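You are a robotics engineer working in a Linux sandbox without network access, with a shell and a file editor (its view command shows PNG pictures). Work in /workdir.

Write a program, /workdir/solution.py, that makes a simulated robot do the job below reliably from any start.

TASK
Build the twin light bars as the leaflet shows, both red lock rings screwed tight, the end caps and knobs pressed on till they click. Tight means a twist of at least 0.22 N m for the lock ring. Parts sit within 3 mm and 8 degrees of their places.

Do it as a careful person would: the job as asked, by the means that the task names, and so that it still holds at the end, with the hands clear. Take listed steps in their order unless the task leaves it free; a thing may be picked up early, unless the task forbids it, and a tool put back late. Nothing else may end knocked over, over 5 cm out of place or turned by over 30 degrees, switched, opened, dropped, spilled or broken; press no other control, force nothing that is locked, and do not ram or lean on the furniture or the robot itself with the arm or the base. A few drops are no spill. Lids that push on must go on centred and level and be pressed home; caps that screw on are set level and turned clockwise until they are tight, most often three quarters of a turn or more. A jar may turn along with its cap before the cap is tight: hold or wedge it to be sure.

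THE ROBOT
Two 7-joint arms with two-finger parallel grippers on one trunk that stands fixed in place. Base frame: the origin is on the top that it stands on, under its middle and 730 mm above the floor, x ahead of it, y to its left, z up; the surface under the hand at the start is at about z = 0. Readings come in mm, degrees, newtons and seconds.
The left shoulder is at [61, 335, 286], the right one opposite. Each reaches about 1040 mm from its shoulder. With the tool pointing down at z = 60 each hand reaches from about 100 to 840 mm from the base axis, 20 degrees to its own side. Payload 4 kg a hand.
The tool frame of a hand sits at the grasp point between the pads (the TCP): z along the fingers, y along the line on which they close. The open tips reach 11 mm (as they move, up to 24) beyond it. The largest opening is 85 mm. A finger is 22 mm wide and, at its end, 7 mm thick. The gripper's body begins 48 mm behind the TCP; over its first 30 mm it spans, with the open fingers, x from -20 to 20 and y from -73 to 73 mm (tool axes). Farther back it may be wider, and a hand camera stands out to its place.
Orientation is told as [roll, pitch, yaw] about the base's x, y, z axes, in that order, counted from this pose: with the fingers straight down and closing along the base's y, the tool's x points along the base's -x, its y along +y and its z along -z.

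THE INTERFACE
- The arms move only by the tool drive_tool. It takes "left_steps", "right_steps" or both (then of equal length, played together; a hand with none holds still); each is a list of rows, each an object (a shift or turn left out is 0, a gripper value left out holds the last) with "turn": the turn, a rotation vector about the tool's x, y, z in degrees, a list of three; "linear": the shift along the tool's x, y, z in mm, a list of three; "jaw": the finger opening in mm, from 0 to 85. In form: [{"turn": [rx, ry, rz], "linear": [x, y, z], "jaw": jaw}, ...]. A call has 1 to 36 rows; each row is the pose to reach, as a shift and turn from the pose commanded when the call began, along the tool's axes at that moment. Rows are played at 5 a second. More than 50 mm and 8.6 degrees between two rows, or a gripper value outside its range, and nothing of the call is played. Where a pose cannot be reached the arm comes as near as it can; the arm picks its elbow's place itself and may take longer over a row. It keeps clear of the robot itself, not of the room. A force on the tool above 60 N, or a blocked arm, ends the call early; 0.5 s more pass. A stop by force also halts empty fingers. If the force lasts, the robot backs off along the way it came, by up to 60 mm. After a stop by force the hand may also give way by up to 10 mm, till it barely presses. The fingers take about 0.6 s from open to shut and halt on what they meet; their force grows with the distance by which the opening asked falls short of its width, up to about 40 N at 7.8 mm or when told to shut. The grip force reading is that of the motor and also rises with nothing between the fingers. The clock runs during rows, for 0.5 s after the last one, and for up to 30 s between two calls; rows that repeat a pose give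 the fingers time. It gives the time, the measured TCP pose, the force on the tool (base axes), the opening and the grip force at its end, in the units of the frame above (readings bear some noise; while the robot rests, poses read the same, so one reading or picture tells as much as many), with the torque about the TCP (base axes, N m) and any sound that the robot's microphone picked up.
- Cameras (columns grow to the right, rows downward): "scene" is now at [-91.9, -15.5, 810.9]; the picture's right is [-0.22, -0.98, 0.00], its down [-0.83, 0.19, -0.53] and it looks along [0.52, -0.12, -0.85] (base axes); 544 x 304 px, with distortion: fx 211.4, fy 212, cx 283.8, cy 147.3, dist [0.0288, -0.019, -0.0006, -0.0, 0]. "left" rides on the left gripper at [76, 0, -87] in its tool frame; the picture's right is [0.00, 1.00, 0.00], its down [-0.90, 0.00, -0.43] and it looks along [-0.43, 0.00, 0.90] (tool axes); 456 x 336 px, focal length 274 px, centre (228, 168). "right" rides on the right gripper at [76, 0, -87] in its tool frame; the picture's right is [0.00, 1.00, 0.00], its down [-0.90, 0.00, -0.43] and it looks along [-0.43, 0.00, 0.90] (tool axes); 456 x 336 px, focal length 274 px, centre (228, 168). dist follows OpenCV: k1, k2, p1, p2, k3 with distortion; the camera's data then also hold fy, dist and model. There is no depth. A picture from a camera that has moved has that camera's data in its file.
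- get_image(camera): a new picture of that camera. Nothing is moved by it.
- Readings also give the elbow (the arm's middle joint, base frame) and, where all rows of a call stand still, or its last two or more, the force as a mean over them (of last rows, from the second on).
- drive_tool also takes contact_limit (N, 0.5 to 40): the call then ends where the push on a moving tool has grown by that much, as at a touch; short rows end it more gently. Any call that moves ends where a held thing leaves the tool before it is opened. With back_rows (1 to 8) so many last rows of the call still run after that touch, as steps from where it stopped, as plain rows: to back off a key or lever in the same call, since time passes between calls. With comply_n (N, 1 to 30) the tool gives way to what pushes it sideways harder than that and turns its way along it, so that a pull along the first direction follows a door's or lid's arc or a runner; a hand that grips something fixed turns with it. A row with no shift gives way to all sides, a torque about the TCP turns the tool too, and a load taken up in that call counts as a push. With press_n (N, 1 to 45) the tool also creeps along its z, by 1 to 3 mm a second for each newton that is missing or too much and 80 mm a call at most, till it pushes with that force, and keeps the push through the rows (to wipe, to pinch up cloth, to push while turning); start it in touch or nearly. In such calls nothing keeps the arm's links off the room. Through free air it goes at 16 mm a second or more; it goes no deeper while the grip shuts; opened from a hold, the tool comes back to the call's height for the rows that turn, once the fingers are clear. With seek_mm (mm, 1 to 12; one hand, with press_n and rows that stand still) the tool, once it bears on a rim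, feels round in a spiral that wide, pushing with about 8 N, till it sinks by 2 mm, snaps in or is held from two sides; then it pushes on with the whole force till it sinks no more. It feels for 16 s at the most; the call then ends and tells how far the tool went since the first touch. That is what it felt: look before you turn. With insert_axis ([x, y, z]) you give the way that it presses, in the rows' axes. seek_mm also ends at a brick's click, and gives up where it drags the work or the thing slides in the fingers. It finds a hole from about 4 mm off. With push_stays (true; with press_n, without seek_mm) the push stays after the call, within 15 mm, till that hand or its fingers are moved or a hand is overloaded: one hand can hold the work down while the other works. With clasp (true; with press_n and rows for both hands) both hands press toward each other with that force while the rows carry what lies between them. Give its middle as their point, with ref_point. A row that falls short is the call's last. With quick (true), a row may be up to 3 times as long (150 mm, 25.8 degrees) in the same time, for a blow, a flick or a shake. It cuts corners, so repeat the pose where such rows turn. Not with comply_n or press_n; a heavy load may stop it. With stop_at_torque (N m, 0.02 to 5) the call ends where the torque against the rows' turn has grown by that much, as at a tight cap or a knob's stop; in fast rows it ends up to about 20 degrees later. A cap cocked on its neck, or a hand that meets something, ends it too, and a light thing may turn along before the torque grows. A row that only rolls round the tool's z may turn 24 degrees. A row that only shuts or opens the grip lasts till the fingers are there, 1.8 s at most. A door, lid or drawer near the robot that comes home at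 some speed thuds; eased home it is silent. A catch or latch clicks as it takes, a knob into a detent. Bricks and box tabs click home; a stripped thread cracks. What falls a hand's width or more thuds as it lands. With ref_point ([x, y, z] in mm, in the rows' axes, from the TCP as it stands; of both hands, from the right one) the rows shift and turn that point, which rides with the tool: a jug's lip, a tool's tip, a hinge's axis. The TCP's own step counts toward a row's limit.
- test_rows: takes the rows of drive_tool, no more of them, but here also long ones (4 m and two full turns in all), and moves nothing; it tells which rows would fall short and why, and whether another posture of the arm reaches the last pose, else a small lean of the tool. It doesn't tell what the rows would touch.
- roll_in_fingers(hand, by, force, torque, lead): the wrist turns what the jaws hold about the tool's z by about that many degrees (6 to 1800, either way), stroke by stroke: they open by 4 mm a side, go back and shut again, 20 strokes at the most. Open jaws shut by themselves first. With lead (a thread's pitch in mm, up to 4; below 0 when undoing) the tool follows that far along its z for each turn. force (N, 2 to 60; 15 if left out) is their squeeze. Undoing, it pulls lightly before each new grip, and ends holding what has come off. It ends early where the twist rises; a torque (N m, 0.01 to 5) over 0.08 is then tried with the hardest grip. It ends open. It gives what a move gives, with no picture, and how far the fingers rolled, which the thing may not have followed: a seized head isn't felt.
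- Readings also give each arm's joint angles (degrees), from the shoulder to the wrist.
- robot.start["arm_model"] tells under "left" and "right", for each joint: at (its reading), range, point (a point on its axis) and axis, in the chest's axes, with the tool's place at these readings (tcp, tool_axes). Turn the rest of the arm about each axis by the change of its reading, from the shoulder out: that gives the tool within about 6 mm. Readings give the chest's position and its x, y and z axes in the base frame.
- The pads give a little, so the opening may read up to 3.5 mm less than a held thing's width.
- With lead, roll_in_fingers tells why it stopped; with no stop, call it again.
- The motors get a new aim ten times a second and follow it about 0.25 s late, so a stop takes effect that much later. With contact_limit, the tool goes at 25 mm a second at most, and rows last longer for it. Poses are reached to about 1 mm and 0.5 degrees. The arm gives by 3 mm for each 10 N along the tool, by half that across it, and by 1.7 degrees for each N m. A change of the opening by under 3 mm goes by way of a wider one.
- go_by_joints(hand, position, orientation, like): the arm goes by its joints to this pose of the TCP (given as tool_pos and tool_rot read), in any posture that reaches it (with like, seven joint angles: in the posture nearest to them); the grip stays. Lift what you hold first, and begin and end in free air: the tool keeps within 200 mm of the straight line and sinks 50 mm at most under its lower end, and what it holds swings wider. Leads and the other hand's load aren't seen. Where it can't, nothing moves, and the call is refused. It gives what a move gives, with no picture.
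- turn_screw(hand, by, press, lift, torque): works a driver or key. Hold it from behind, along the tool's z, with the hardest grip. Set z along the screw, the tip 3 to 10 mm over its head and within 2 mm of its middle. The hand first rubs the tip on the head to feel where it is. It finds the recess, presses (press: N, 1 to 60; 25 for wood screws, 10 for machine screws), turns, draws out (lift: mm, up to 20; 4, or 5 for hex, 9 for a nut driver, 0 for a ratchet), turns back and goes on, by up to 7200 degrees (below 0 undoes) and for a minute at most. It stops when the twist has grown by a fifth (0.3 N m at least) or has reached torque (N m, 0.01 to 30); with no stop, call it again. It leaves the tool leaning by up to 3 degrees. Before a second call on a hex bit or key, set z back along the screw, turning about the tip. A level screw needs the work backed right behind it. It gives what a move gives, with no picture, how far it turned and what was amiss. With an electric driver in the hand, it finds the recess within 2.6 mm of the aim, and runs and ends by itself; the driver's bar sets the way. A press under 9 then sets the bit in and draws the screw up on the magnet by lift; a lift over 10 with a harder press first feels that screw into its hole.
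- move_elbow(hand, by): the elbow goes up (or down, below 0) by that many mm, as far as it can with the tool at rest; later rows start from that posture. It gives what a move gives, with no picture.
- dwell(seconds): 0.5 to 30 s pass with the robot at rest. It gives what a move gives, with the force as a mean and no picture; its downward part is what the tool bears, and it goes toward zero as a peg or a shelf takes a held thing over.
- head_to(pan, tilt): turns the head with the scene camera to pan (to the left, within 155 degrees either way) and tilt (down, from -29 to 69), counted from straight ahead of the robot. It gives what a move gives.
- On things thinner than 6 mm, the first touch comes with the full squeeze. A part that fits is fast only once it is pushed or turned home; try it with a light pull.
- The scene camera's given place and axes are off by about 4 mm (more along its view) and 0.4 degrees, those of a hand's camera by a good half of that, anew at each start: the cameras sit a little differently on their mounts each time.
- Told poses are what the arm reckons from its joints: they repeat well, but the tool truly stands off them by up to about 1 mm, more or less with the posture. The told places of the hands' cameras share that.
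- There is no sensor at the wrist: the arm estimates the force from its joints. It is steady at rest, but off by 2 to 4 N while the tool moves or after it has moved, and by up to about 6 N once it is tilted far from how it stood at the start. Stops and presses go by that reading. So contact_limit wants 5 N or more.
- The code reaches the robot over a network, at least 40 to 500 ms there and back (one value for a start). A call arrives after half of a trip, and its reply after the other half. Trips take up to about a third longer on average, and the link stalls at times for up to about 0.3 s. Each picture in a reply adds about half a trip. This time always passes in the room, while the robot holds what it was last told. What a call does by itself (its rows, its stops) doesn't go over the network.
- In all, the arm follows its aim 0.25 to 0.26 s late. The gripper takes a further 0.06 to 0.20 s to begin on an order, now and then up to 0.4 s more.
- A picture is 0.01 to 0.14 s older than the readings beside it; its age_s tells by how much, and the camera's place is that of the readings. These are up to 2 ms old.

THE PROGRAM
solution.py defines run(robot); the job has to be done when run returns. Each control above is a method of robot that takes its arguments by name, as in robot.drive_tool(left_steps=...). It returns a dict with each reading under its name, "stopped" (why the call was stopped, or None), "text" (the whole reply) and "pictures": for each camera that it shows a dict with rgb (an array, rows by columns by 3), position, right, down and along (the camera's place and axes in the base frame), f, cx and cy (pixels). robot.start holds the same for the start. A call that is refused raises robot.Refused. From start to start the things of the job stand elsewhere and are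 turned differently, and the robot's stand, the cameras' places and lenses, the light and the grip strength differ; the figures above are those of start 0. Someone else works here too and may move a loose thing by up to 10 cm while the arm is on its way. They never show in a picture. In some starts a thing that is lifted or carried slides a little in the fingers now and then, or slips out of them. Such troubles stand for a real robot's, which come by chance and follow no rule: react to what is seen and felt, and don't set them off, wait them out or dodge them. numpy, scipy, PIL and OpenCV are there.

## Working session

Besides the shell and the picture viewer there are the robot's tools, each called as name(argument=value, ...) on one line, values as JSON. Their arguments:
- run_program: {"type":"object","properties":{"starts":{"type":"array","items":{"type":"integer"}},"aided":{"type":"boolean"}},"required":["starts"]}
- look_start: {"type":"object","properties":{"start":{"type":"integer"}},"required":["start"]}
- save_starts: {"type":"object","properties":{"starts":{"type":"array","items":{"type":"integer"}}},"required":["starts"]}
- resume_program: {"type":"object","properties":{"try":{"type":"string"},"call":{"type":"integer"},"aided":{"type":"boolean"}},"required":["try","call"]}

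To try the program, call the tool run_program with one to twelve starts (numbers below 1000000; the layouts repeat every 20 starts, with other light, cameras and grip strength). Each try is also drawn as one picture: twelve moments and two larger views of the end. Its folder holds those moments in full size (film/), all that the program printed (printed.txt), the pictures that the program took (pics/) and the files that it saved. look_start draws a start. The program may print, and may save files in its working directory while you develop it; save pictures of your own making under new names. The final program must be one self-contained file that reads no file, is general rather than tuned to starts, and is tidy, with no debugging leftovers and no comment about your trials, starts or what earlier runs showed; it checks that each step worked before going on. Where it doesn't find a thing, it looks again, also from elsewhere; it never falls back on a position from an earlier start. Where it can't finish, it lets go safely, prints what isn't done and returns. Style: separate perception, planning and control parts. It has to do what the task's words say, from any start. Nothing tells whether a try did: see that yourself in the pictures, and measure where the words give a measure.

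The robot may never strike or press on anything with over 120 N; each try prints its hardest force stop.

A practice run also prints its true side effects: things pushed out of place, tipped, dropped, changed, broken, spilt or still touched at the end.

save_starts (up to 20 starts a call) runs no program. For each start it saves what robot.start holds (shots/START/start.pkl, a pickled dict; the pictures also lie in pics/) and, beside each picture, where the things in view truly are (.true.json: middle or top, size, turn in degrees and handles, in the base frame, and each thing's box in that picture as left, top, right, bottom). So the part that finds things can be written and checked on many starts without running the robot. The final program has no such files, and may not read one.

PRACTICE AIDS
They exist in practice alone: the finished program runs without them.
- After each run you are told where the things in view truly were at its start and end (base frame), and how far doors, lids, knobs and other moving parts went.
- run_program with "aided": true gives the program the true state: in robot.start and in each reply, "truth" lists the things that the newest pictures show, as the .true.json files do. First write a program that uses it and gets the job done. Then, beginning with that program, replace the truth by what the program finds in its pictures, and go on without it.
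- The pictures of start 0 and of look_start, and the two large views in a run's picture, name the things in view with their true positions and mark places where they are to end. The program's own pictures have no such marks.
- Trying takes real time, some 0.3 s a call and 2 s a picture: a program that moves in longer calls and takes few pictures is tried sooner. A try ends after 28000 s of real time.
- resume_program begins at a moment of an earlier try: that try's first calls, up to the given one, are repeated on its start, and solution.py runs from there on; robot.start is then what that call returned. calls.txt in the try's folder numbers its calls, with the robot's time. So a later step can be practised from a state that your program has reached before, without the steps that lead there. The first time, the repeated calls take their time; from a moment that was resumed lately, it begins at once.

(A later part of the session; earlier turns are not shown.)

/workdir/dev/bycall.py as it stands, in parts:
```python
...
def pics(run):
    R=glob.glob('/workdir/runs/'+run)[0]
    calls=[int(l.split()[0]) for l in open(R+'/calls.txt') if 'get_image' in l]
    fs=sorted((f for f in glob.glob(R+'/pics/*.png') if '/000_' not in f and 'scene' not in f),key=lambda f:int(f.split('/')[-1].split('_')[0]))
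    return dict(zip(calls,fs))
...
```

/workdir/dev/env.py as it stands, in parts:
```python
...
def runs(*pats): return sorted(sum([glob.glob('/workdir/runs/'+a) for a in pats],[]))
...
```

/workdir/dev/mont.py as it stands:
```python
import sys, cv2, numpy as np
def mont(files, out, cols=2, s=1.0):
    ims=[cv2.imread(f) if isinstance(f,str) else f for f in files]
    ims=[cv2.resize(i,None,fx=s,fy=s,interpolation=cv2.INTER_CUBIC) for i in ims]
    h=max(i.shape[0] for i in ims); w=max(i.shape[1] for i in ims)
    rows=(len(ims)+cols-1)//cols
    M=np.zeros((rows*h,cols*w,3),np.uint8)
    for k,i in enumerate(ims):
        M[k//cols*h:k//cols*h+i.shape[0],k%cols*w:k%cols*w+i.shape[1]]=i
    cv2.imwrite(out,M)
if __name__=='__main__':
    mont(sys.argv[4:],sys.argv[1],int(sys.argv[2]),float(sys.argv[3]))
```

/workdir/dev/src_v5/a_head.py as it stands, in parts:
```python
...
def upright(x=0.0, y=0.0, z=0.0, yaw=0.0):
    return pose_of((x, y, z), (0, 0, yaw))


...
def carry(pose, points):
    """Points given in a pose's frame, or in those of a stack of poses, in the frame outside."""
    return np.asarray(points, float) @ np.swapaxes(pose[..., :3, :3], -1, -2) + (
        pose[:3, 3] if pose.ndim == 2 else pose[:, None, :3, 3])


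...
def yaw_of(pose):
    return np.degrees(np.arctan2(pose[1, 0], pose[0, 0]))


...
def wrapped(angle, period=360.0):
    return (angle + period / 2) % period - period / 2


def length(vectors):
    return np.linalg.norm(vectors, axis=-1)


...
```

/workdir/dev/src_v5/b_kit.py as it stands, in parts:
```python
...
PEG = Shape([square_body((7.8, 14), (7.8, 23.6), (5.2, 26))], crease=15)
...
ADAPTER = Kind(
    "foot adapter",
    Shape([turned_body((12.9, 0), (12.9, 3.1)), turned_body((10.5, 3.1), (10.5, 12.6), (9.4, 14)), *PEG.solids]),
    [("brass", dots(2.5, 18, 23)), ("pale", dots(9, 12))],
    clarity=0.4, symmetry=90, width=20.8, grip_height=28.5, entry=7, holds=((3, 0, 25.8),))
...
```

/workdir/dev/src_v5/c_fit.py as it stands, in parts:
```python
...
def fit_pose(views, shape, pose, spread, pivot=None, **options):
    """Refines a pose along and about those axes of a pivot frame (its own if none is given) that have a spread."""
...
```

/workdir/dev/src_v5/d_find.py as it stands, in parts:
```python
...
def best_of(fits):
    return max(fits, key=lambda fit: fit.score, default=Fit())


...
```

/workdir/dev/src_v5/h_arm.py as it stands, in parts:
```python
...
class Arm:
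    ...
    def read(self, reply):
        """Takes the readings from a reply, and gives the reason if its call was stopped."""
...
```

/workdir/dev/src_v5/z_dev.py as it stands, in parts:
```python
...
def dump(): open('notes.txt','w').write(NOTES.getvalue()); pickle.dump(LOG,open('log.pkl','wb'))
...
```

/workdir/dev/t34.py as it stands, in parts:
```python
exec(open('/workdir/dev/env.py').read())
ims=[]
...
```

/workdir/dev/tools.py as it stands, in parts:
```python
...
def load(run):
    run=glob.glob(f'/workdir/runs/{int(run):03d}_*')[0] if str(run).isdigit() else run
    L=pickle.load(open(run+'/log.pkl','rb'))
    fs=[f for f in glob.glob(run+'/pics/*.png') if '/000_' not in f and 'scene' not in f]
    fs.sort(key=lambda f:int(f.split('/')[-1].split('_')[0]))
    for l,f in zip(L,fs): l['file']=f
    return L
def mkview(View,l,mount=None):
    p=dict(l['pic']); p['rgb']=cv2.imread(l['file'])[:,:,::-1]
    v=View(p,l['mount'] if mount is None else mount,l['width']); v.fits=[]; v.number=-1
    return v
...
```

run_program(starts=[609,616,606,613,614,617,619])

```text
start 609: the program ran to its end; ended at 1005 s after 434 calls; force stops 0; side effects: none; picture: runs/046_start609/film.png
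truly, at the start (base frame, mm): light bar plinth middle [295.0, 40.0, 24.0], turned -90.0 degrees; foot adapter middle [237.0, 210.0, 13.0], turned 37.0 degrees; light stick middle [423.0, 91.0, 54.0], turned -27.0 degrees; diffuser tube middle [160.0, 20.0, 39.0], turned 154.0 degrees; light stick middle [201.0, 157.0, 54.0], turned -57.0 degrees; diffuser tube middle [225.0, 334.0, 39.0], turned 58.0 degrees; foot adapter middle [131.0, -121.0, 13.0], turned -174.0 degrees; light stick middle [416.0, 10.0, 54.0], turned -17.0 degrees; diffuser tube middle [378.0, -231.0, 39.0], turned 40.0 degrees; light stick middle [372.0, 61.0, 54.0], turned 178.0 degrees; diffuser tube middle [432.0, -291.0, 39.0], turned -32.0 degrees; battery pack middle [292.0, -177.0, 15.0], turned 46.0 degrees; lock ring middle [295.0, 248.0, 8.0], turned -91.0 degrees; end cap middle [409.0, 157.0, 10.0], turned -79.0 degrees; blue knob middle [183.0, 73.0, 8.0], turned 81.0 degrees; lock ring middle [179.0, -295.0, 8.0], turned 7.0 degrees
truly, at the end (base frame, mm): light bar plinth middle [295.0, 40.0, 24.0], turned -90.0 degrees; light stick middle [295.0, -55.0, 204.0], turned -90.0 degrees; diffuser tube middle [294.0, 136.0, 109.0], turned 144.0 degrees; diffuser tube middle [295.0, -54.0, 205.0], turned -72.0 degrees; light stick middle [295.0, -55.0, 108.0], turned 1.0 degrees; diffuser tube middle [295.0, -55.0, 109.0], turned 70.0 degrees; light stick middle [295.0, 135.0, 108.0], turned -179.0 degrees; diffuser tube middle [295.0, 136.0, 205.0], turned 18.0 degrees; battery pack middle [312.0, 40.0, 27.0], turned -90.0 degrees; lock ring middle [295.0, 135.0, 39.0], turned -118.0 degrees; end cap middle [295.0, -55.0, 256.0], turned -108.0 degrees; blue knob middle [270.0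, 68.0, 37.0], turned 21.0 degrees; lock ring middle [295.0, -55.0, 39.0], turned -38.0 degrees; end cap middle [295.0, 136.0, 256.0], turned -131.0 degrees; white knob middle [270.0, 12.0, 37.0], turned 76.0 degrees; side grip middle [440.0, 488.0, 45.0], turned -90.0 degrees
The twin light bars are built.

start 616: the program ran to its end; ended at 1752 s after 728 calls; force stops 0; side effects: none; picture: runs/046_start616/film.png
truly, at the start (base frame, mm): light bar plinth middle [345.0, -110.0, 24.0], turned -90.0 degrees; foot adapter middle [253.0, -16.0, 13.0], turned -114.0 degrees; light stick middle [228.0, -228.0, 54.0], turned 69.0 degrees; diffuser tube middle [147.0, 68.0, 39.0], turned 168.0 degrees; light stick middle [391.0, 87.0, 54.0], turned -164.0 degrees; diffuser tube middle [234.0, 99.0, 39.0], turned 167.0 degrees; light stick middle [179.0, -411.0, 54.0], turned -76.0 degrees; diffuser tube middle [301.0, -329.0, 39.0], turned -69.0 degrees; light stick middle [443.0, -267.0, 54.0], turned -125.0 degrees; diffuser tube middle [358.0, -410.0, 39.0], turned 166.0 degrees; battery pack middle [434.0, -114.0, 15.0], turned 106.0 degrees; lock ring middle [151.0, 186.0, 8.0], turned -50.0 degrees; end cap middle [308.0, 66.0, 10.0], turned -99.0 degrees; blue knob middle [183.0, -215.0, 8.0], turned -96.0 degrees; lock ring middle [451.0, -383.0, 8.0], turned -29.0 degrees; end cap middle [537.0, -332.0, 10.0], turned 40.0 degrees
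truly, at the end (base frame, mm): light bar plinth middle [345.0, -110.0, 24.0], turned -90.0 degrees; light stick middle [345.0, -205.0, 204.0], turned 90.0 degrees; diffuser tube middle [344.0, -15.0, 205.0], turned 138.0 degrees; light stick middle [344.0, -15.0, 204.0], turned 180.0 degrees; diffuser tube middle [345.0, -14.0, 109.0], turned 150.0 degrees; light stick middle [345.0, -15.0, 108.0], turned -1.0 degrees; diffuser tube middle [345.0, -205.0, 205.0], turned -49.0 degrees; light stick middle [345.0, -205.0, 108.0], turned -179.0 degrees; diffuser tube middle [345.0, -205.0, 109.0], turned -154.0 degrees; battery pack middle [362.0, -110.0, 27.0], turned 90.0 degrees; lock ring middle [345.0, -15.0, 39.0], turned -96.0 degrees; end cap middle [344.0, -15.0, 256.0], turned -109.0 degrees; blue knob middle [320.0, -82.0, 37.0], turned -76.0 degrees; lock ring middle [345.0, -205.0, 39.0], turned -13.0 degrees; end cap middle [345.0, -205.0, 256.0], turned 140.0 degrees; white knob middle [320.0, -138.0, 37.0], turned 102.0 degrees
Setback: the battery pack has slid in the fingers.
Setback: the foot adapter slipped out of the fingers.
Setback: the foot adapter does not go onto its seat.
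Setback: the light stick slipped out of the fingers.
The twin light bars are built.

start 606: the program ran to its end; ended at 1013 s after 454 calls; force stops 0; side effects: none; picture: runs/046_start606/film.png
truly, at the start (base frame, mm): light bar plinth middle [263.0, -36.0, 24.0], turned -79.0 degrees; foot adapter middle [369.0, -72.0, 13.0], turned 27.0 degrees; light stick middle [243.0, 177.0, 54.0], turned -65.0 degrees; diffuser tube middle [435.0, 264.0, 39.0], turned 75.0 degrees; light stick middle [215.0, 278.0, 54.0], turned -143.0 degrees; diffuser tube middle [148.0, 46.0, 39.0], turned 81.0 degrees; foot adapter middle [441.0, -250.0, 13.0], turned 76.0 degrees; light stick middle [391.0, 37.0, 54.0], turned 69.0 degrees; diffuser tube middle [385.0, -166.0, 39.0], turned -25.0 degrees; light stick middle [135.0, -113.0, 54.0], turned 89.0 degrees; diffuser tube middle [252.0, -362.0, 39.0], turned 120.0 degrees; battery pack middle [43.0, -213.0, 15.0], turned 96.0 degrees; lock ring middle [112.0, 192.0, 8.0], turned 161.0 degrees; end cap middle [418.0, 129.0, 10.0], turned 160.0 degrees; blue knob middle [448.0, 24.0, 8.0], turned 89.0 degrees; lock ring middle [153.0, -175.0, 8.0], turned 86.0 degrees
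truly, at the end (base frame, mm): light bar plinth middle [263.0, -36.0, 24.0], turned -79.0 degrees; light stick middle [244.0, 57.0, 204.0], turned -79.0 degrees; diffuser tube middle [245.0, 57.0, 205.0], turned 27.0 degrees; light stick middle [282.0, -128.0, 204.0], turned -169.0 degrees; diffuser tube middle [243.0, 57.0, 109.0], turned 63.0 degrees; light stick middle [244.0, 57.0, 108.0], turned 11.0 degrees; diffuser tube middle [282.0, -129.0, 109.0], turned -33.0 degrees; light stick middle [282.0, -129.0, 108.0], turned 102.0 degrees; diffuser tube middle [281.0, -128.0, 205.0], turned 142.0 degrees; battery pack middle [280.0, -32.0, 27.0], turned -78.0 degrees; lock ring middle [244.0, 58.0, 39.0], turned 156.0 degrees; end cap middle [244.0, 57.0, 256.0], turned 171.0 degrees; blue knob middle [233.0, -13.0, 37.0], turned -119.0 degrees; lock ring middle [281.0, -129.0, 39.0], turned -147.0 degrees; end cap middle [282.0, -128.0, 256.0], turned -156.0 degrees; white knob middle [244.0, -68.0, 37.0], turned -153.0 degrees
The twin light bars are built.

start 613: the program ran to its end; ended at 977 s after 429 calls; force stops 0; side effects: none; picture: runs/046_start613/film.png
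truly, at the start (base frame, mm): light bar plinth middle [424.0, -29.0, 24.0], turned -91.0 degrees; foot adapter middle [276.0, -93.0, 13.0], turned -22.0 degrees; light stick middle [209.0, 193.0, 54.0], turned -32.0 degrees; diffuser tube middle [440.0, 193.0, 39.0], turned -139.0 degrees; light stick middle [352.0, 254.0, 54.0], turned -74.0 degrees; diffuser tube middle [483.0, 254.0, 39.0], turned -171.0 degrees; foot adapter middle [260.0, -296.0, 13.0], turned 30.0 degrees; light stick middle [510.0, -282.0, 54.0], turned -118.0 degrees; diffuser tube middle [368.0, -245.0, 39.0], turned -31.0 degrees; light stick middle [285.0, -171.0, 54.0], turned 171.0 degrees; diffuser tube middle [344.0, -84.0, 39.0], turned -100.0 degrees; battery pack middle [282.0, 108.0, 15.0], turned 151.0 degrees; lock ring middle [172.0, 320.0, 8.0], turned -113.0 degrees; end cap middle [248.0, 267.0, 10.0], turned -38.0 degrees; blue knob middle [215.0, 107.0, 8.0], turned 67.0 degrees; lock ring middle [424.0, -358.0, 8.0], turned -69.0 degrees
truly, at the end (base frame, mm): light bar plinth middle [424.0, -29.0, 24.0], turned -91.0 degrees; light stick middle [427.0, 65.0, 204.0], turned -2.0 degrees; diffuser tube middle [427.0, 65.0, 109.0], turned -150.0 degrees; light stick middle [426.0, 65.0, 108.0], turned -90.0 degrees; diffuser tube middle [427.0, 65.0, 205.0], turned 167.0 degrees; light stick middle [422.0, -124.0, 108.0], turned -91.0 degrees; diffuser tube middle [421.0, -124.0, 205.0], turned -21.0 degrees; light stick middle [421.0, -124.0, 204.0], turned 178.0 degrees; diffuser tube middle [422.0, -124.0, 109.0], turned -101.0 degrees; battery pack middle [441.0, -30.0, 27.0], turned 89.0 degrees; lock ring middle [422.0, -124.0, 39.0], turned -53.0 degrees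; end cap middle [421.0, -124.0, 256.0], turned -78.0 degrees; blue knob middle [400.0, -1.0, 37.0], turned -4.0 degrees; lock ring middle [426.0, 66.0, 39.0], turned -37.0 degrees; end cap middle [427.0, 65.0, 256.0], turned -109.0 degrees; white knob middle [398.0, -57.0, 37.0], turned -114.0 degrees
The twin light bars are built.

start 614: the program ran to its end; ended at 899 s after 437 calls; force stops 0; side effects: none; picture: runs/046_start614/film.png
truly, at the start (base frame, mm): light bar plinth middle [349.0, 38.0, 24.0], turned 66.0 degrees; foot adapter middle [344.0, 306.0, 13.0], turned -142.0 degrees; light stick middle [285.0, 277.0, 54.0], turned -47.0 degrees; diffuser tube middle [421.0, 223.0, 39.0], turned 91.0 degrees; light stick middle [31.0, 188.0, 54.0], turned 128.0 degrees; diffuser tube middle [192.0, 160.0, 39.0], turned 2.0 degrees; foot adapter middle [140.0, -58.0, 13.0], turned -76.0 degrees; light stick middle [116.0, 63.0, 54.0], turned -122.0 degrees; diffuser tube middle [156.0, -245.0, 39.0], turned 0.0 degrees; light stick middle [404.0, -159.0, 54.0], turned 14.0 degrees; diffuser tube middle [173.0, -325.0, 39.0], turned -41.0 degrees; battery pack middle [193.0, -122.0, 15.0], turned 178.0 degrees; lock ring middle [218.0, 229.0, 8.0], turned 0.0 degrees; end cap middle [117.0, 207.0, 10.0], turned -173.0 degrees; blue knob middle [199.0, 33.0, 8.0], turned -21.0 degrees; lock ring middle [302.0, -224.0, 8.0], turned 159.0 degrees
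truly, at the end (base frame, mm): light bar plinth middle [349.0, 39.0, 24.0], turned 66.0 degrees; light stick middle [388.0, 125.0, 204.0], turned -25.0 degrees; diffuser tube middle [388.0, 125.0, 109.0], turned 77.0 degrees; light stick middle [310.0, -49.0, 204.0], turned -24.0 degrees; diffuser tube middle [310.0, -49.0, 109.0], turned -23.0 degrees; light stick middle [387.0, 125.0, 108.0], turned -114.0 degrees; diffuser tube middle [310.0, -48.0, 205.0], turned -54.0 degrees; light stick middle [310.0, -49.0, 108.0], turned 66.0 degrees; diffuser tube middle [388.0, 125.0, 205.0], turned -75.0 degrees; battery pack middle [333.0, 46.0, 27.0], turned 66.0 degrees; lock ring middle [387.0, 125.0, 39.0], turned -29.0 degrees; end cap middle [388.0, 125.0, 256.0], turned -108.0 degrees; blue knob middle [360.0, 3.0, 37.0], turned -4.0 degrees; lock ring middle [310.0, -48.0, 39.0], turned 157.0 degrees; end cap middle [310.0, -49.0, 256.0], turned -40.0 degrees; white knob middle [383.0, 54.0, 37.0], turned 100.0 degrees
The twin light bars are built.

start 617: the program ran to its end; ended at 1580 s after 742 calls; force stops 0; side effects: none; picture: runs/046_start617/film.png
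truly, at the start (base frame, mm): light bar plinth middle [333.0, 58.0, 24.0], turned 89.0 degrees; foot adapter middle [336.0, 362.0, 13.0], turned 167.0 degrees; light stick middle [475.0, 53.0, 54.0], turned -38.0 degrees; diffuser tube middle [161.0, 342.0, 39.0], turned 56.0 degrees; light stick middle [420.0, 73.0, 54.0], turned 149.0 degrees; diffuser tube middle [470.0, 197.0, 39.0], turned -21.0 degrees; foot adapter middle [224.0, -57.0, 13.0], turned 169.0 degrees; light stick middle [395.0, -123.0, 54.0], turned -177.0 degrees; diffuser tube middle [270.0, -142.0, 39.0], turned 85.0 degrees; light stick middle [219.0, -179.0, 54.0], turned 101.0 degrees; diffuser tube middle [301.0, -207.0, 39.0], turned -142.0 degrees; battery pack middle [217.0, 111.0, 15.0], turned -141.0 degrees; lock ring middle [261.0, 236.0, 8.0], turned 54.0 degrees; end cap middle [409.0, 256.0, 10.0], turned -177.0 degrees; blue knob middle [149.0, 76.0, 8.0], turned 5.0 degrees; lock ring middle [428.0, -11.0, 8.0], turned 76.0 degrees
truly, at the end (base frame, mm): light bar plinth middle [333.0, 58.0, 24.0], turned 89.0 degrees; light stick middle [335.0, 153.0, 108.0], turned -91.0 degrees; diffuser tube middle [334.0, 153.0, 205.0], turned 46.0 degrees; light stick middle [331.0, -36.0, 204.0], turned -91.0 degrees; diffuser tube middle [334.0, 153.0, 109.0], turned -33.0 degrees; light stick middle [331.0, -37.0, 108.0], turned -91.0 degrees; diffuser tube middle [331.0, -36.0, 109.0], turned 144.0 degrees; light stick middle [335.0, 153.0, 204.0], turned 178.0 degrees; diffuser tube middle [331.0, -36.0, 205.0], turned -125.0 degrees; battery pack middle [316.0, 58.0, 27.0], turned -91.0 degrees; lock ring middle [335.0, 153.0, 39.0], turned 29.0 degrees; end cap middle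 [335.0, 153.0, 256.0], turned 161.0 degrees; blue knob middle [357.0, 30.0, 37.0], turned -10.0 degrees; lock ring middle [331.0, -37.0, 39.0], turned 80.0 degrees; end cap middle [331.0, -36.0, 256.0], turned 10.0 degrees; white knob middle [358.0, 86.0, 37.0], turned -82.0 degrees
Setback: the blue knob is not where it was.
Setback: the light stick slipped out of the fingers.
Setback: the light stick slipped out of the fingers.
Setback: the light stick slipped out of the fingers.
Setback: the diffuser tube has slid in the fingers.
The twin light bars are built.

start 619: the program ran to its end; ended at 1233 s after 480 calls; force stops 0; side effects: none; picture: runs/046_start619/film.png
truly, at the start (base frame, mm): light bar plinth middle [361.0, 4.0, 24.0], turned -90.0 degrees; foot adapter middle [225.0, 135.0, 13.0], turned 120.0 degrees; light stick middle [231.0, 271.0, 54.0], turned 33.0 degrees; diffuser tube middle [432.0, 231.0, 39.0], turned 144.0 degrees; light stick middle [250.0, 45.0, 54.0], turned -2.0 degrees; diffuser tube middle [300.0, 277.0, 39.0], turned 63.0 degrees; foot adapter middle [427.0, -213.0, 13.0], turned 108.0 degrees; light stick middle [420.0, -266.0, 54.0], turned -82.0 degrees; diffuser tube middle [326.0, -381.0, 39.0], turned -34.0 degrees; light stick middle [178.0, -358.0, 54.0], turned -10.0 degrees; diffuser tube middle [346.0, -168.0, 39.0], turned -65.0 degrees; battery pack middle [56.0, 172.0, 15.0], turned 101.0 degrees; lock ring middle [128.0, 38.0, 8.0], turned -51.0 degrees; end cap middle [466.0, -39.0, 10.0], turned 167.0 degrees; blue knob middle [372.0, 220.0, 8.0], turned -52.0 degrees; lock ring middle [219.0, -230.0, 8.0], turned -121.0 degrees
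truly, at the end (base frame, mm): light bar plinth middle [361.0, 4.0, 24.0], turned -91.0 degrees; light stick middle [362.0, 99.0, 204.0], turned 0.0 degrees; diffuser tube middle [362.0, 99.0, 109.0], turned 114.0 degrees; light stick middle [362.0, 99.0, 108.0], turned 90.0 degrees; diffuser tube middle [362.0, 99.0, 205.0], turned 33.0 degrees; diffuser tube middle [360.0, -92.0, 205.0], turned 15.0 degrees; diffuser tube middle [360.0, -91.0, 109.0], turned -56.0 degrees; battery pack middle [378.0, 4.0, 27.0], turned 89.0 degrees; lock ring middle [360.0, -91.0, 39.0], turned -33.0 degrees; end cap middle [362.0, 99.0, 256.0], turned 173.0 degrees; blue knob middle [336.0, 32.0, 37.0], turned -52.0 degrees; lock ring middle [362.0, 99.0, 39.0], turned -104.0 degrees; end cap middle [360.0, -91.0, 256.0], turned 82.0 degrees; white knob middle [336.0, -24.0, 37.0], turned 95.0 degrees; side grip middle [490.0, 438.0, 45.0], turned -90.0 degrees; side grip middle [490.0, 500.0, 45.0], turned -90.0 degrees
Setback: the lock ring is not where it was.
The twin light bars are built.
```

```bash
cd /workdir/dev; cat seq.py; cat bycall.py; python3 seq.py 046_start616 | cut -c1-200 | head -70; ls ../runs/046_start616; head -c 1500 ../runs/046_start616/calls.txt
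```

```text
import sys,glob
L=[l.split() for l in open(glob.glob('/workdir/runs/'+sys.argv[1])[0]+'/calls.txt')]
s=''
for l in L:
    c={'drive_tool':'d','get_image':'I','test_rows':'T','go_by_joints':'J','roll_in_fingers':'R'}[l[3]]
    if c=='T': s+=f'\n{l[0]}({l[1]}):'
    s+=c
print(s)
import json,glob,cv2
def pics(run):
    R=glob.glob('/workdir/runs/'+run)[0]
    calls=[int(l.split()[0]) for l in open(R+'/calls.txt') if 'get_image' in l]
    fs=sorted((f for f in glob.glob(R+'/pics/*.png') if '/000_' not in f and 'scene' not in f),key=lambda f:int(f.split('/')[-1].split('_')[0]))
    return dict(zip(calls,fs))
def pic(f):
    j=json.load(open(f[:-4]+'.json')); j['rgb']=cv2.imread(f)[:,:,::-1]; return j
REPLAY='''
def mk(f,m=CAMERA_MOUNT,w=85):
    if isinstance(m,dict): m=m[f.split('_')[-1][:-4]]
    v=View(pic(f),m,w); v.fits=[]; v.number=-1; return v
def ubench(r):
    fs=list(pics(r).values()); b=Bench(); V=[mk(f) for f in fs[:42]]; b.find_plinth([V[k::3] for k in range(3)])
    m={'right':b.calibrate([mk(f) for f in fs[42:46]]),'left':b.calibrate([mk(f) for f in fs[46:50]])}
    V=[mk(f,m) for f in fs[:42]]; b.take_stock(V[::3]); b.map_clutter([V[k::3] for k in range(3)]); return b,m,V
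'''
dJdJdIdIdIdIdIdIdIdIdIdIdIdIdIdIdIdIdIdIdIdIdIddIdIdIdIdIdIdIdIdIdIdIdIdIdIdIdIdIdIdIdIdIddIdIdIdIddIdIdIdIdJ
110(223.7):TdIddIddIdIddddddIdIdIdIdIdIdIdIdIdIdIddIdIdIdIdIdIdId
164(345.1):TdIddIddIddIddddId
182(382.5):TddIddIddIddIddddI
200(416.7):TdIddIddIddIddddId
218(451.6):TdIddIddddddIdIdIdIdIdIdIddIdIdIdIdIdIdIddIdIdIdIdId
270(584.6):TdIddIddIdddddIdIdIdIdJ
293(646.0):TdIddIddIddIdddIddIdddIddIdddIddIdddIddIdddIddIdddIddddddIdIdIdIdJdIdIdIdIdIdIdIddIdIdIdIdIdIdId
389(838.5):TdIddIddIddIddddId
407(877.0):T
408(877.5):T
409(879.5):TdIddIddIdddddJdIdIdIdIdJ
434(952.4):TdIddIddIddIddddI
451(982.0):TdIddIddIddIdddddIdRRdI
474(1118.7):TdIddIddIddIdddddIdRRdIdJ
499(1266.9):TdIddIdddddIdIdIdIdIdIdIddIdIdIdIdIdIdIddIddIdIdIdIdJ
552(1400.2):TdIddIddIddIddddI
569(1431.8):TdIddIddIddIddddI
586(1459.8):TdIddIddIddIdddddI
604(1495.3):TdIddIddIddIddddId
622(1534.0):TdIddIddIddIddddI
639(1564.0):TdIddIddIddIddddId
657(1600.1):TddIddIddIddIddddI
675(1640.2):TdIddIddIddIddddI
692(1676.5):TdIddIddIddIddddI
709(1710.7):TdIddIddIddIddddIddJ
calls.txt
film
film.png
pics
printed.txt
solution.py
1 4.4 s drive_tool
2 9.8 s go_by_joints
3 17.1 s drive_tool
4 22.8 s go_by_joints
5 25.7 s drive_tool
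6 26.0 s get_image
7 28.2 s drive_tool
8 28.6 s get_image
9 30.6 s drive_tool
10 31.0 s get_image
11 33.9 s drive_tool
12 34.2 s get_image
13 36.3 s drive_tool
14 36.6 s get_image
15 38.7 s drive_tool
16 39.1 s get_image
17 42.7 s drive_tool
18 43.0 s get_image
19 45.1 s drive_tool
20 45.5 s get_image
21 47.6 s drive_tool
22 47.9 s get_image
23 51.0 s drive_tool
24 51.3 s get_image
25 53.4 s drive_tool
26 53.7 s get_image
27 55.8 s drive_tool
28 56.2 s get_image
29 58.9 s drive_tool
30 59.2 s get_image
31 61.3 s drive_tool
32 61.6 s get_image
33 63.7 s drive_tool
34 64.0 s get_image
35 66.7 s drive_tool
36 67.1 s get_image
37 69.2 s drive_tool
38 69.5 s get_image
39 71.5 s drive_tool
40 71.9 s get_image
41 75.9 s drive_tool
42 76.3 s get_image
43 78.4 s drive_tool
44 78.7 s get_image
45 80.8 s drive_tool
46 81.1 s get_image
47 86.0 s drive_tool
48 88.9 s drive_tool
49 89.2 s get_image
50 91.3 s drive_tool
51 91.7 s get_image
52 93.8 s drive_tool
53 94.1 s get_image
54 97.2 s drive_tool
55 97.5 s get_image
56 99.6 s drive_tool
57 100.0 s get_image
58 102.3 s drive_tool
59 102.6 s get_image
60 106.1 s drive_tool
61 106.5 s get_image
62 108.5 s drive_tool
63 108.9 s get_image
64 111.0 s drive_tool
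65 111.3 s get_image
66 114.4 s drive_tool
67 114.8 s get_image
68 117.0 s drive_tool
69 117.3 s get_image
70 119.5 s drive_tool
71 119.8 s get_image
72 122.4 s drive_tool
73 122.8 s g
```

View /workdir/runs/046_start616/film.png

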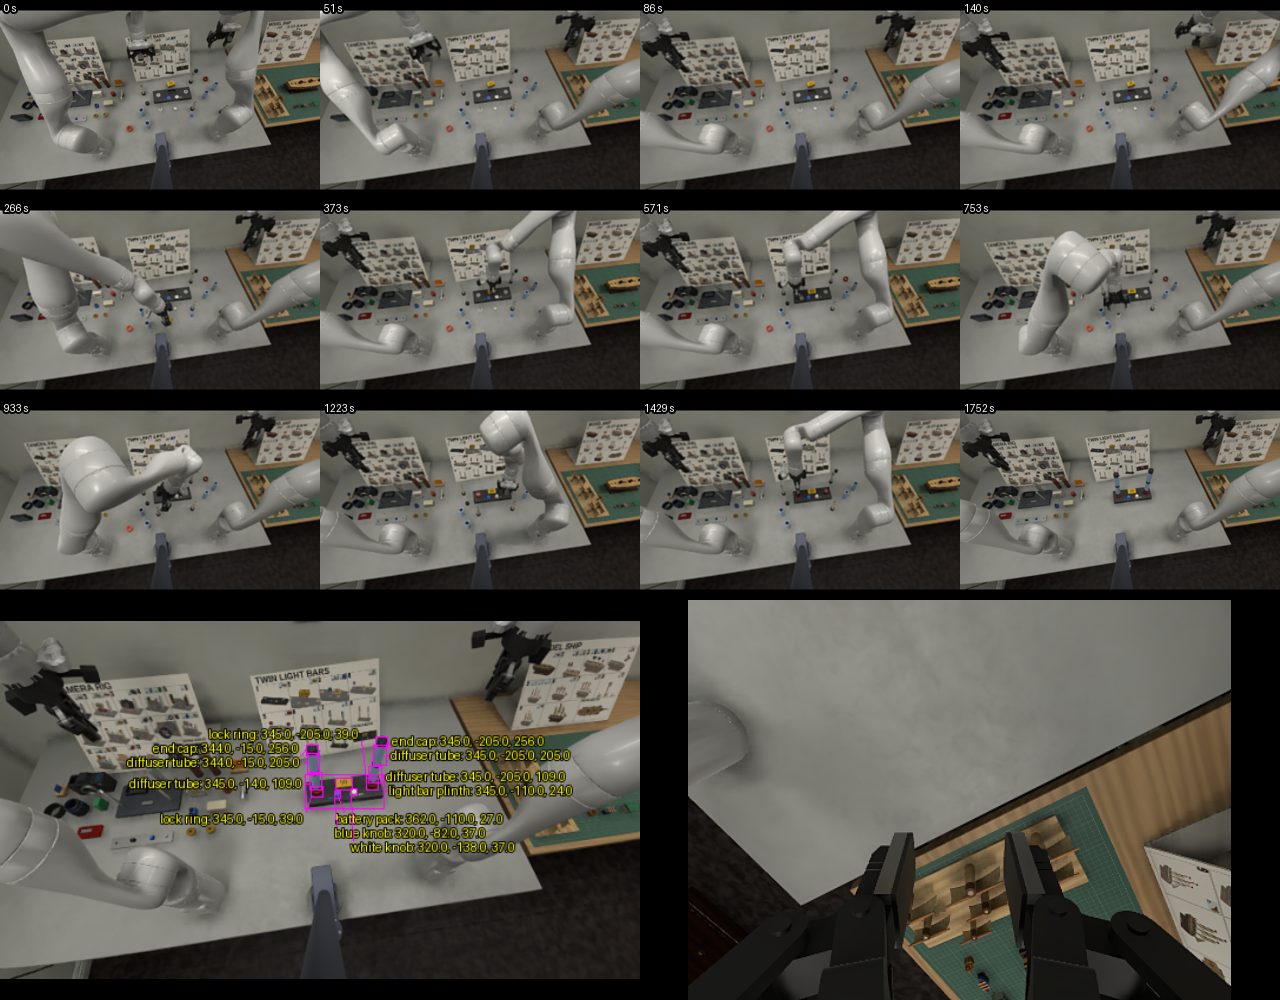

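```bash
cd /workdir/dev; cat > sheet2.py <<'P'
import sys,cv2,numpy as np
from bycall import *
run=sys.argv[1]; lo,hi=map(int,sys.argv[2:4]); crop=len(sys.argv)>4
P=pics(run); ims=[]
for c,f in P.items():
    if lo<=c<=hi:
        im=cv2.imread(f)
        if crop: im=cv2.resize(im[150:310,130:330],None,fx=1.6,fy=1.6,interpolation=cv2.INTER_CUBIC)
        else: im=cv2.resize(im,None,fx=.7,fy=.7,interpolation=cv2.INTER_AREA)
        cv2.putText(im,f"{c} {f.split('_')[-1][0]}",(4,16),0,.55,(0,255,255),2); ims.append(im)
n=4
while len(ims)%n: ims.append(0*ims[0])
cv2.imwrite('/tmp/s.png',np.vstack([np.hstack(ims[i:i+n]) for i in range(0,len(ims),n)]))
P
python3 sheet2.py 046_start616 260 320 c
```

```text
(no output)
```

View /tmp/s.png

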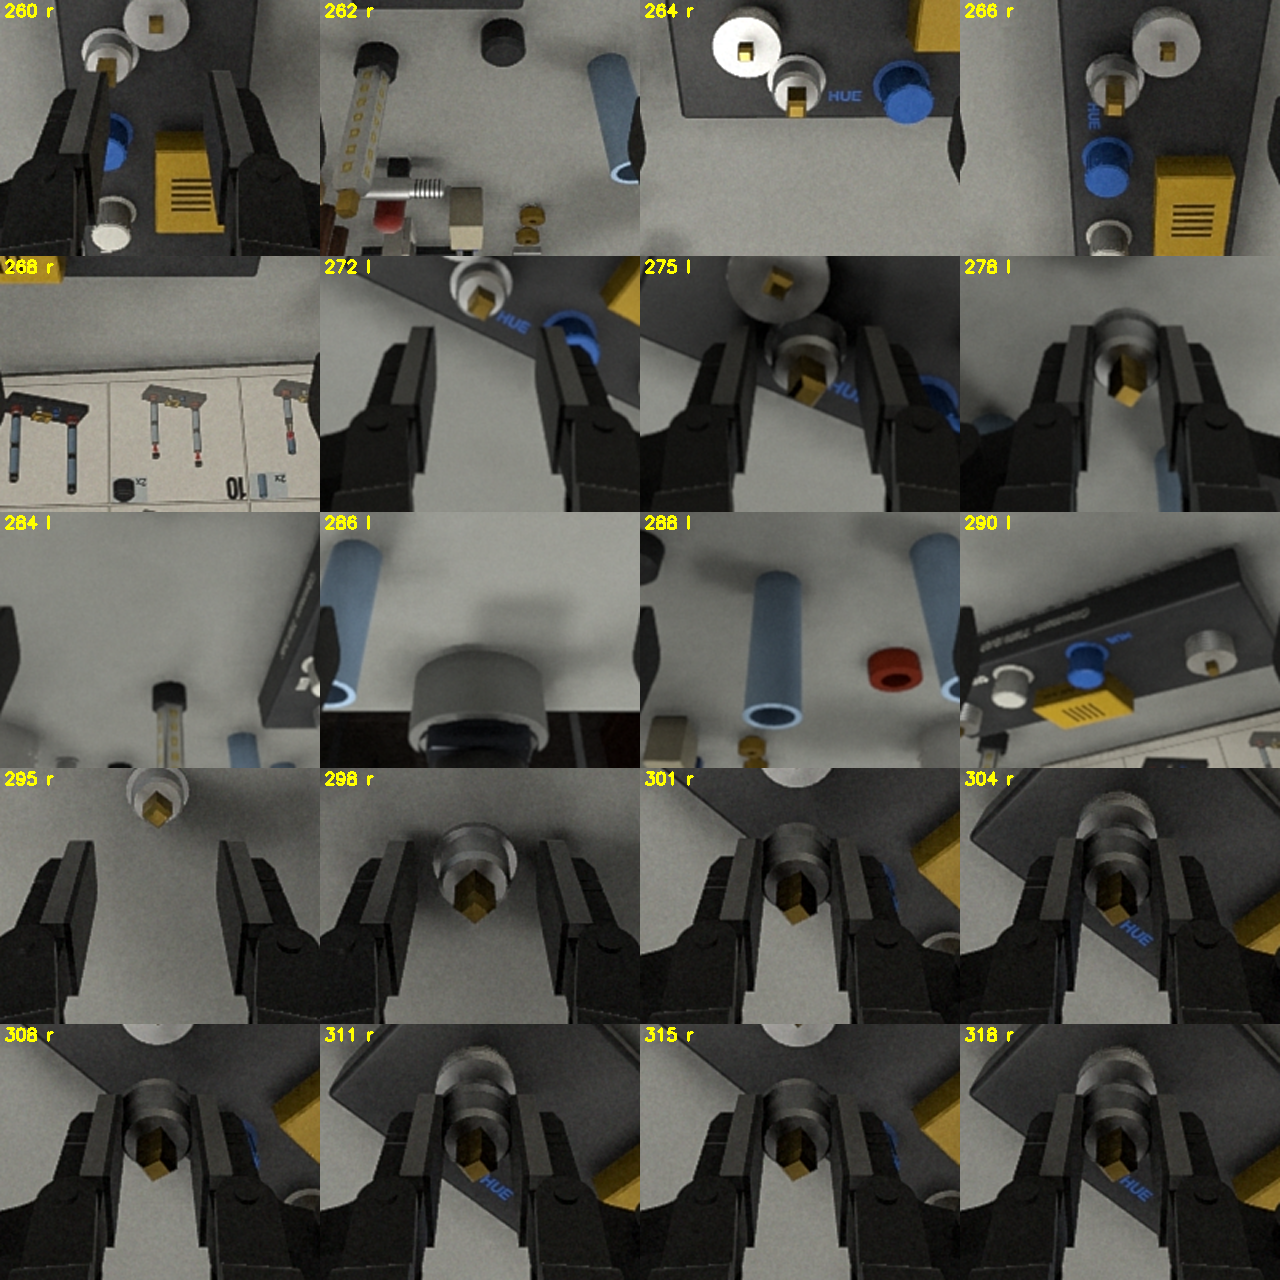

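```bash
cd /workdir/dev; python3 seq.py 046_start617 | cut -c1-200 | tail -22; cat tools.py
```

```text
199(350.4):TdIddIddIddIddddId
217(382.4):TdIddIddIddIddddId
235(413.3):TdIddIddIddIddddId
253(440.4):TdIddIddIddIdddddIdRRdI
276(568.1):TdIddIddIddIdddddIdRRdI
299(704.7):TdIddIddIddIddddIdJ
318(737.8):TdIddIdddddIdIdIdIdIdIdIddIdIdIdIdIdIdIddIddIdIdIdI
369(843.6):TdJ
372(849.8):TdIddIdddddIdIdIdIdIdIdIddIdIdIdIdIdIdIddIddIdIdIdIdJ
425(965.3):TdIddIddIdddddIdIdIdId
447(1015.0):TdIddIddIddddddIdIdIdIdJ
471(1074.1):TdIddIddIddIddddI
488(1097.6):TdIddIddIddIddddI
505(1126.4):TdIddIddIddIddddIdJ
524(1159.9):TdIddIddIddIddddId
542(1189.2):TddIddIdddddIdIdIdIdIdIdIddIdIdIdIdIdIdIddIdddIdIdIdI
595(1304.5):TdIddIddIddIddddI
612(1330.3):TdIddIddIddIddddIdJ
631(1368.3):TddIddIddIdIdddddIdIdIdIddIdIdIdIdIdIdIddIdIdIdIdIdIdId
686(1480.5):TdIddIddIddIdddddI
704(1513.0):TdIddIddIddIddddIdJ
723(1547.5):TdIddIddIddIddddIddJ
import sys,pickle,glob; sys.path.insert(0,'/workdir/dev')
from mont import mont
import numpy as np, cv2
np.set_printoptions(precision=2,suppress=True,linewidth=170)
def overlay(view,items,s=5,size=None,g=0.65,label=None,centre=None):
    """items: (shape, pose)"""
    P=[view.outline(sh,np.linalg.inv(view.pose)@po)[1] for sh,po in items]
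    A=np.vstack(P) if P else np.zeros((0,2))
    im=view.rgb
    if size is None: x0=y0=0; h,w=im.shape[:2]
    else:
        w,h=size; c=((A.min(0)+A.max(0))/2 if centre is None else np.array(centre)); c=np.clip(c,0,im.shape[1::-1]); x0,y0=int(c[0]-w/2),int(c[1]-h/2)
    im=np.pad(im,((400,400),(400,400),(0,0)))[400+y0:400+y0+h,400+x0:400+x0+w,::-1]
    im=cv2.resize((255*(im/255.)**g).astype('u1'),None,fx=s,fy=s,interpolation=cv2.INTER_CUBIC)
    for p in A:
        q=(p-[x0,y0]+.5)*s-.5
        if np.abs(q).max()<1e4: cv2.circle(im,(int(round(q[0])),int(round(q[1]))),1 if s>2 else 0,(0,255,0),-1)
    if label: cv2.putText(im,label,(3,14),0,0.5,(0,255,255),1)
    return im
def load(run):
    run=glob.glob(f'/workdir/runs/{int(run):03d}_*')[0] if str(run).isdigit() else run
    L=pickle.load(open(run+'/log.pkl','rb'))
    fs=[f for f in glob.glob(run+'/pics/*.png') if '/000_' not in f and 'scene' not in f]
    fs.sort(key=lambda f:int(f.split('/')[-1].split('_')[0]))
    for l,f in zip(L,fs): l['file']=f
    return L
def mkview(View,l,mount=None):
    p=dict(l['pic']); p['rgb']=cv2.imread(l['file'])[:,:,::-1]
    v=View(p,l['mount'] if mount is None else mount,l['width']); v.fits=[]; v.number=-1
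    return v
NAMES={'battery pack':'battery','white knob':'white knob','blue knob':'blue knob','foot adapter':'adapter','lock ring':'ring','light stick':'stick','diffuser tube':'tube','end cap':'cap','light bar plinth':'plinth'}
def truths(L):
    T=[]
    for l in L:
        for t in l['truth'] or []:
            if not any(u['name']==t['name'] and np.linalg.norm(np.subtract(u['centre'],t['centre']))<5 for u in T): T.append(t)
    return T
```

```bash
cd /workdir/dev; cat > sheet3.py <<'P'
import sys,cv2,numpy as np
from bycall import *
run=sys.argv[1]; P=pics(run); ims=[]
for c in map(int,sys.argv[2:]):
    c=min(k for k in P if k>=c); f=P[c]
    im=cv2.resize(cv2.imread(f),None,fx=.7,fy=.7,interpolation=cv2.INTER_AREA)
    cv2.putText(im,f"{c} {f.split('_')[-1][0]}",(4,16),0,.55,(0,255,255),2); ims.append(im)
n=4
while len(ims)%n: ims.append(0*ims[0])
cv2.imwrite('/tmp/s.png',np.vstack([np.hstack(ims[i:i+n]) for i in range(0,len(ims),n)]))
P
python3 sheet3.py 046_start617 320 323 374 377 427 430 433 449 452 455 545 548; sed -n '323,329p;377,383p;548,554p' ../runs/046_start617/calls.txt
```

```text
323 746.3 s get_image
324 747.4 s drive_tool
325 749.4 s drive_tool
326 750.5 s drive_tool
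327 753.1 s drive_tool
328 756.1 s drive_tool
329 756.2 s get_image
377 861.1 s get_image
378 862.3 s drive_tool
379 864.3 s drive_tool
380 865.4 s drive_tool
381 868.0 s drive_tool
382 874.4 s drive_tool
383 874.5 s get_image
548 1201.9 s get_image
549 1203.1 s drive_tool
550 1205.3 s drive_tool
551 1206.5 s drive_tool
552 1209.0 s drive_tool
553 1213.2 s drive_tool
554 1213.3 s get_image
```

View /tmp/s.png

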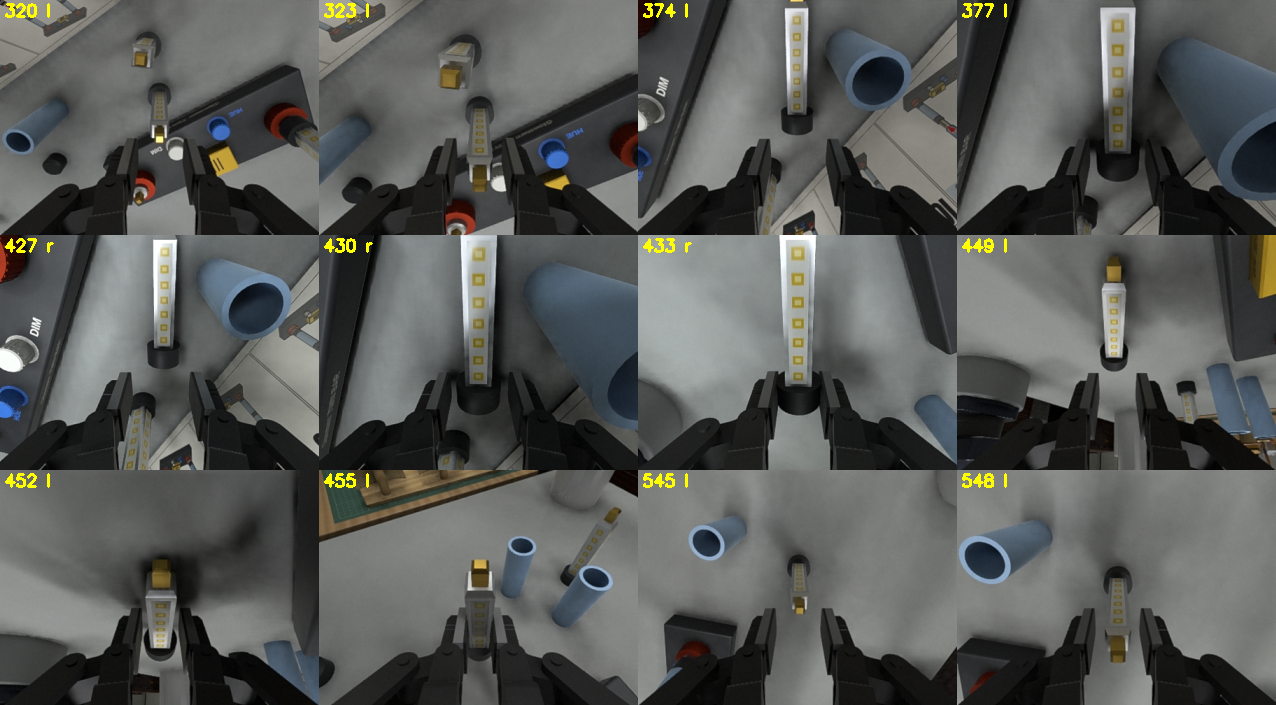

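```bash
cd /workdir/dev; cat > t35.py <<'P'
exec(open('/workdir/dev/env.py').read())
import os
out=[]
for r in runs('0[1-4]*'):
    if not os.path.exists(r+'/log.pkl'): continue
    try: L=load(r)
    except Exception as e: continue
    at=None
    for i,l in enumerate(L):
        if 'file' not in l: continue
        fs=[f for f in l['fits'] if f[0] in('foot adapter','adapter')]
        if not fs: continue
        if l['tag']=='at': at=l
        if l['tag'] in('hover','over') and abs(l['width']-20.8)<1 and l['fits'][0][0] in('foot adapter','adapter') and l['truth']:
            pose=l['fits'][0][1]
            T=[t for t in l['truth'] if t['name']=='foot adapter' and length(np.subtract(t['centre'],carry(pose,ADAPTER.middle)))<8]
            if T: out.append((r.split('/')[-1],i,l,pose,T[0]))
print(len(out)); print(out[-1][4])
pickle.dump(out,open('/tmp/held.pkl','wb'))
P
python3 t35.py
```

```text
276
{'name': 'foot adapter', 'centre': [295.0, -55.0, 65.0], 'size': [26.0, 26.0, 26.0], 'yaw': 180.0, 'tilt': 1, 'foot_top_z': [52.0, 78.0]}
```

```bash
cd /workdir/dev; cat > t36.py <<'P'
exec(open('/workdir/dev/env.py').read())
out=pickle.load(open('/tmp/held.pkl','rb'))
E=[]
def pegfit(v,pose,starts):
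    fits=[fit_pose([v],PEG,pose@upright(yaw=y),(0.5,0.5,0,0,0,8),reaches=(2,2,1.5,1.5,1.5)) for y in starts]
    return best_of(fits)
for r,i,l,pose,t in out:
    v=mkview(View,l)
    e0=wrapped(yaw_of(pose)-t['yaw'],90)
    f1=pegfit(v,pose,[0]); f2=pegfit(v,pose@upright(yaw=12),[0]); f3=pegfit(v,pose@upright(yaw=-12),[0]); f4=pegfit(v,pose@upright(yaw=7),[0,15,-15])
    E.append([e0]+[wrapped(yaw_of(f.pose)-t['yaw'],90) for f in (f1,f2,f3,f4)]+[f1.support])
    if max(map(abs,E[-1][:2]))>4: print(r,i,l['tag'],np.round(E[-1],1))
E=np.array(E)
for q in (50,90,97,100): print(q,np.percentile(abs(E),q,axis=0))
print(E.mean(0))
P
python3 t36.py
```

```text
021_start6 90 over [-9.8 -2.3 -1.6 -3.1 -1.9  0.7]
021_start6 91 hover [-9.8 -2.9 -1.2 -4.9  0.2  0.7]
021_start6 92 over [-9.8 -2.4 -1.8 -3.1 -2.   0.7]
021_start6 93 hover [-9.8 -2.8 -1.7 -4.2 -2.1  0.7]
021_start6 94 over [-9.8 -2.8 -1.8 -3.7 -2.2  0.7]
021_start6 95 hover [-10.   -2.3  -1.5  -3.2  -2.    0.7]
021_start6 96 over [-9.9 -2.4 -1.7 -3.2 -0.8  0.7]
025_start103 76 over [-0.1 -4.1  0.1 -5.6 -5.1  0.6]
027_start116 263 over [0.4 4.1 4.9 3.1 4.6 0.8]
027_start119 136 hover [-10.3  -0.2   0.5  -1.3   0.2   0.9]
027_start119 137 over [-9.8  0.4  1.  -0.6  0.7  0.8]
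027_start119 138 hover [-9.7 -0.7  0.4 -2.1  1.2  0.8]
027_start119 139 over [-9.7  0.3  1.  -0.4  0.7  0.8]
027_start119 140 hover [-9.8 -0.1  0.7 -1.   0.4  0.9]
027_start119 141 over [-9.8  0.2  0.9 -0.7  0.6  0.8]
027_start119 142 hover [-10.3  -0.7   0.4  -1.9   0.1   0.8]
027_start119 143 over [-9.8  0.5  1.1 -0.4  0.8  0.8]
027_start119 144 hover [-10.   -0.6   0.4  -1.7   0.1   0.8]
027_start119 145 over [-9.5  1.   1.6  0.2  1.4  0.8]
039_start1019 151 hover [-5.7 -0.6  1.1 -2.2  0.5  0.7]
039_start1019 152 over [-5.2  0.4  1.6 -1.1  1.1  0.7]
50 [0.68 0.76 1.19 1.25 1.04 0.77]
90 [2.77 2.28 2.83 3.19 2.35 0.84]
97 [9.79 2.97 5.05 4.52 3.46 0.86]
100 [10.33  4.07 12.12 11.55 17.68  0.9 ]
[-0.55 -0.1   1.25 -1.32  0.    0.76]
```

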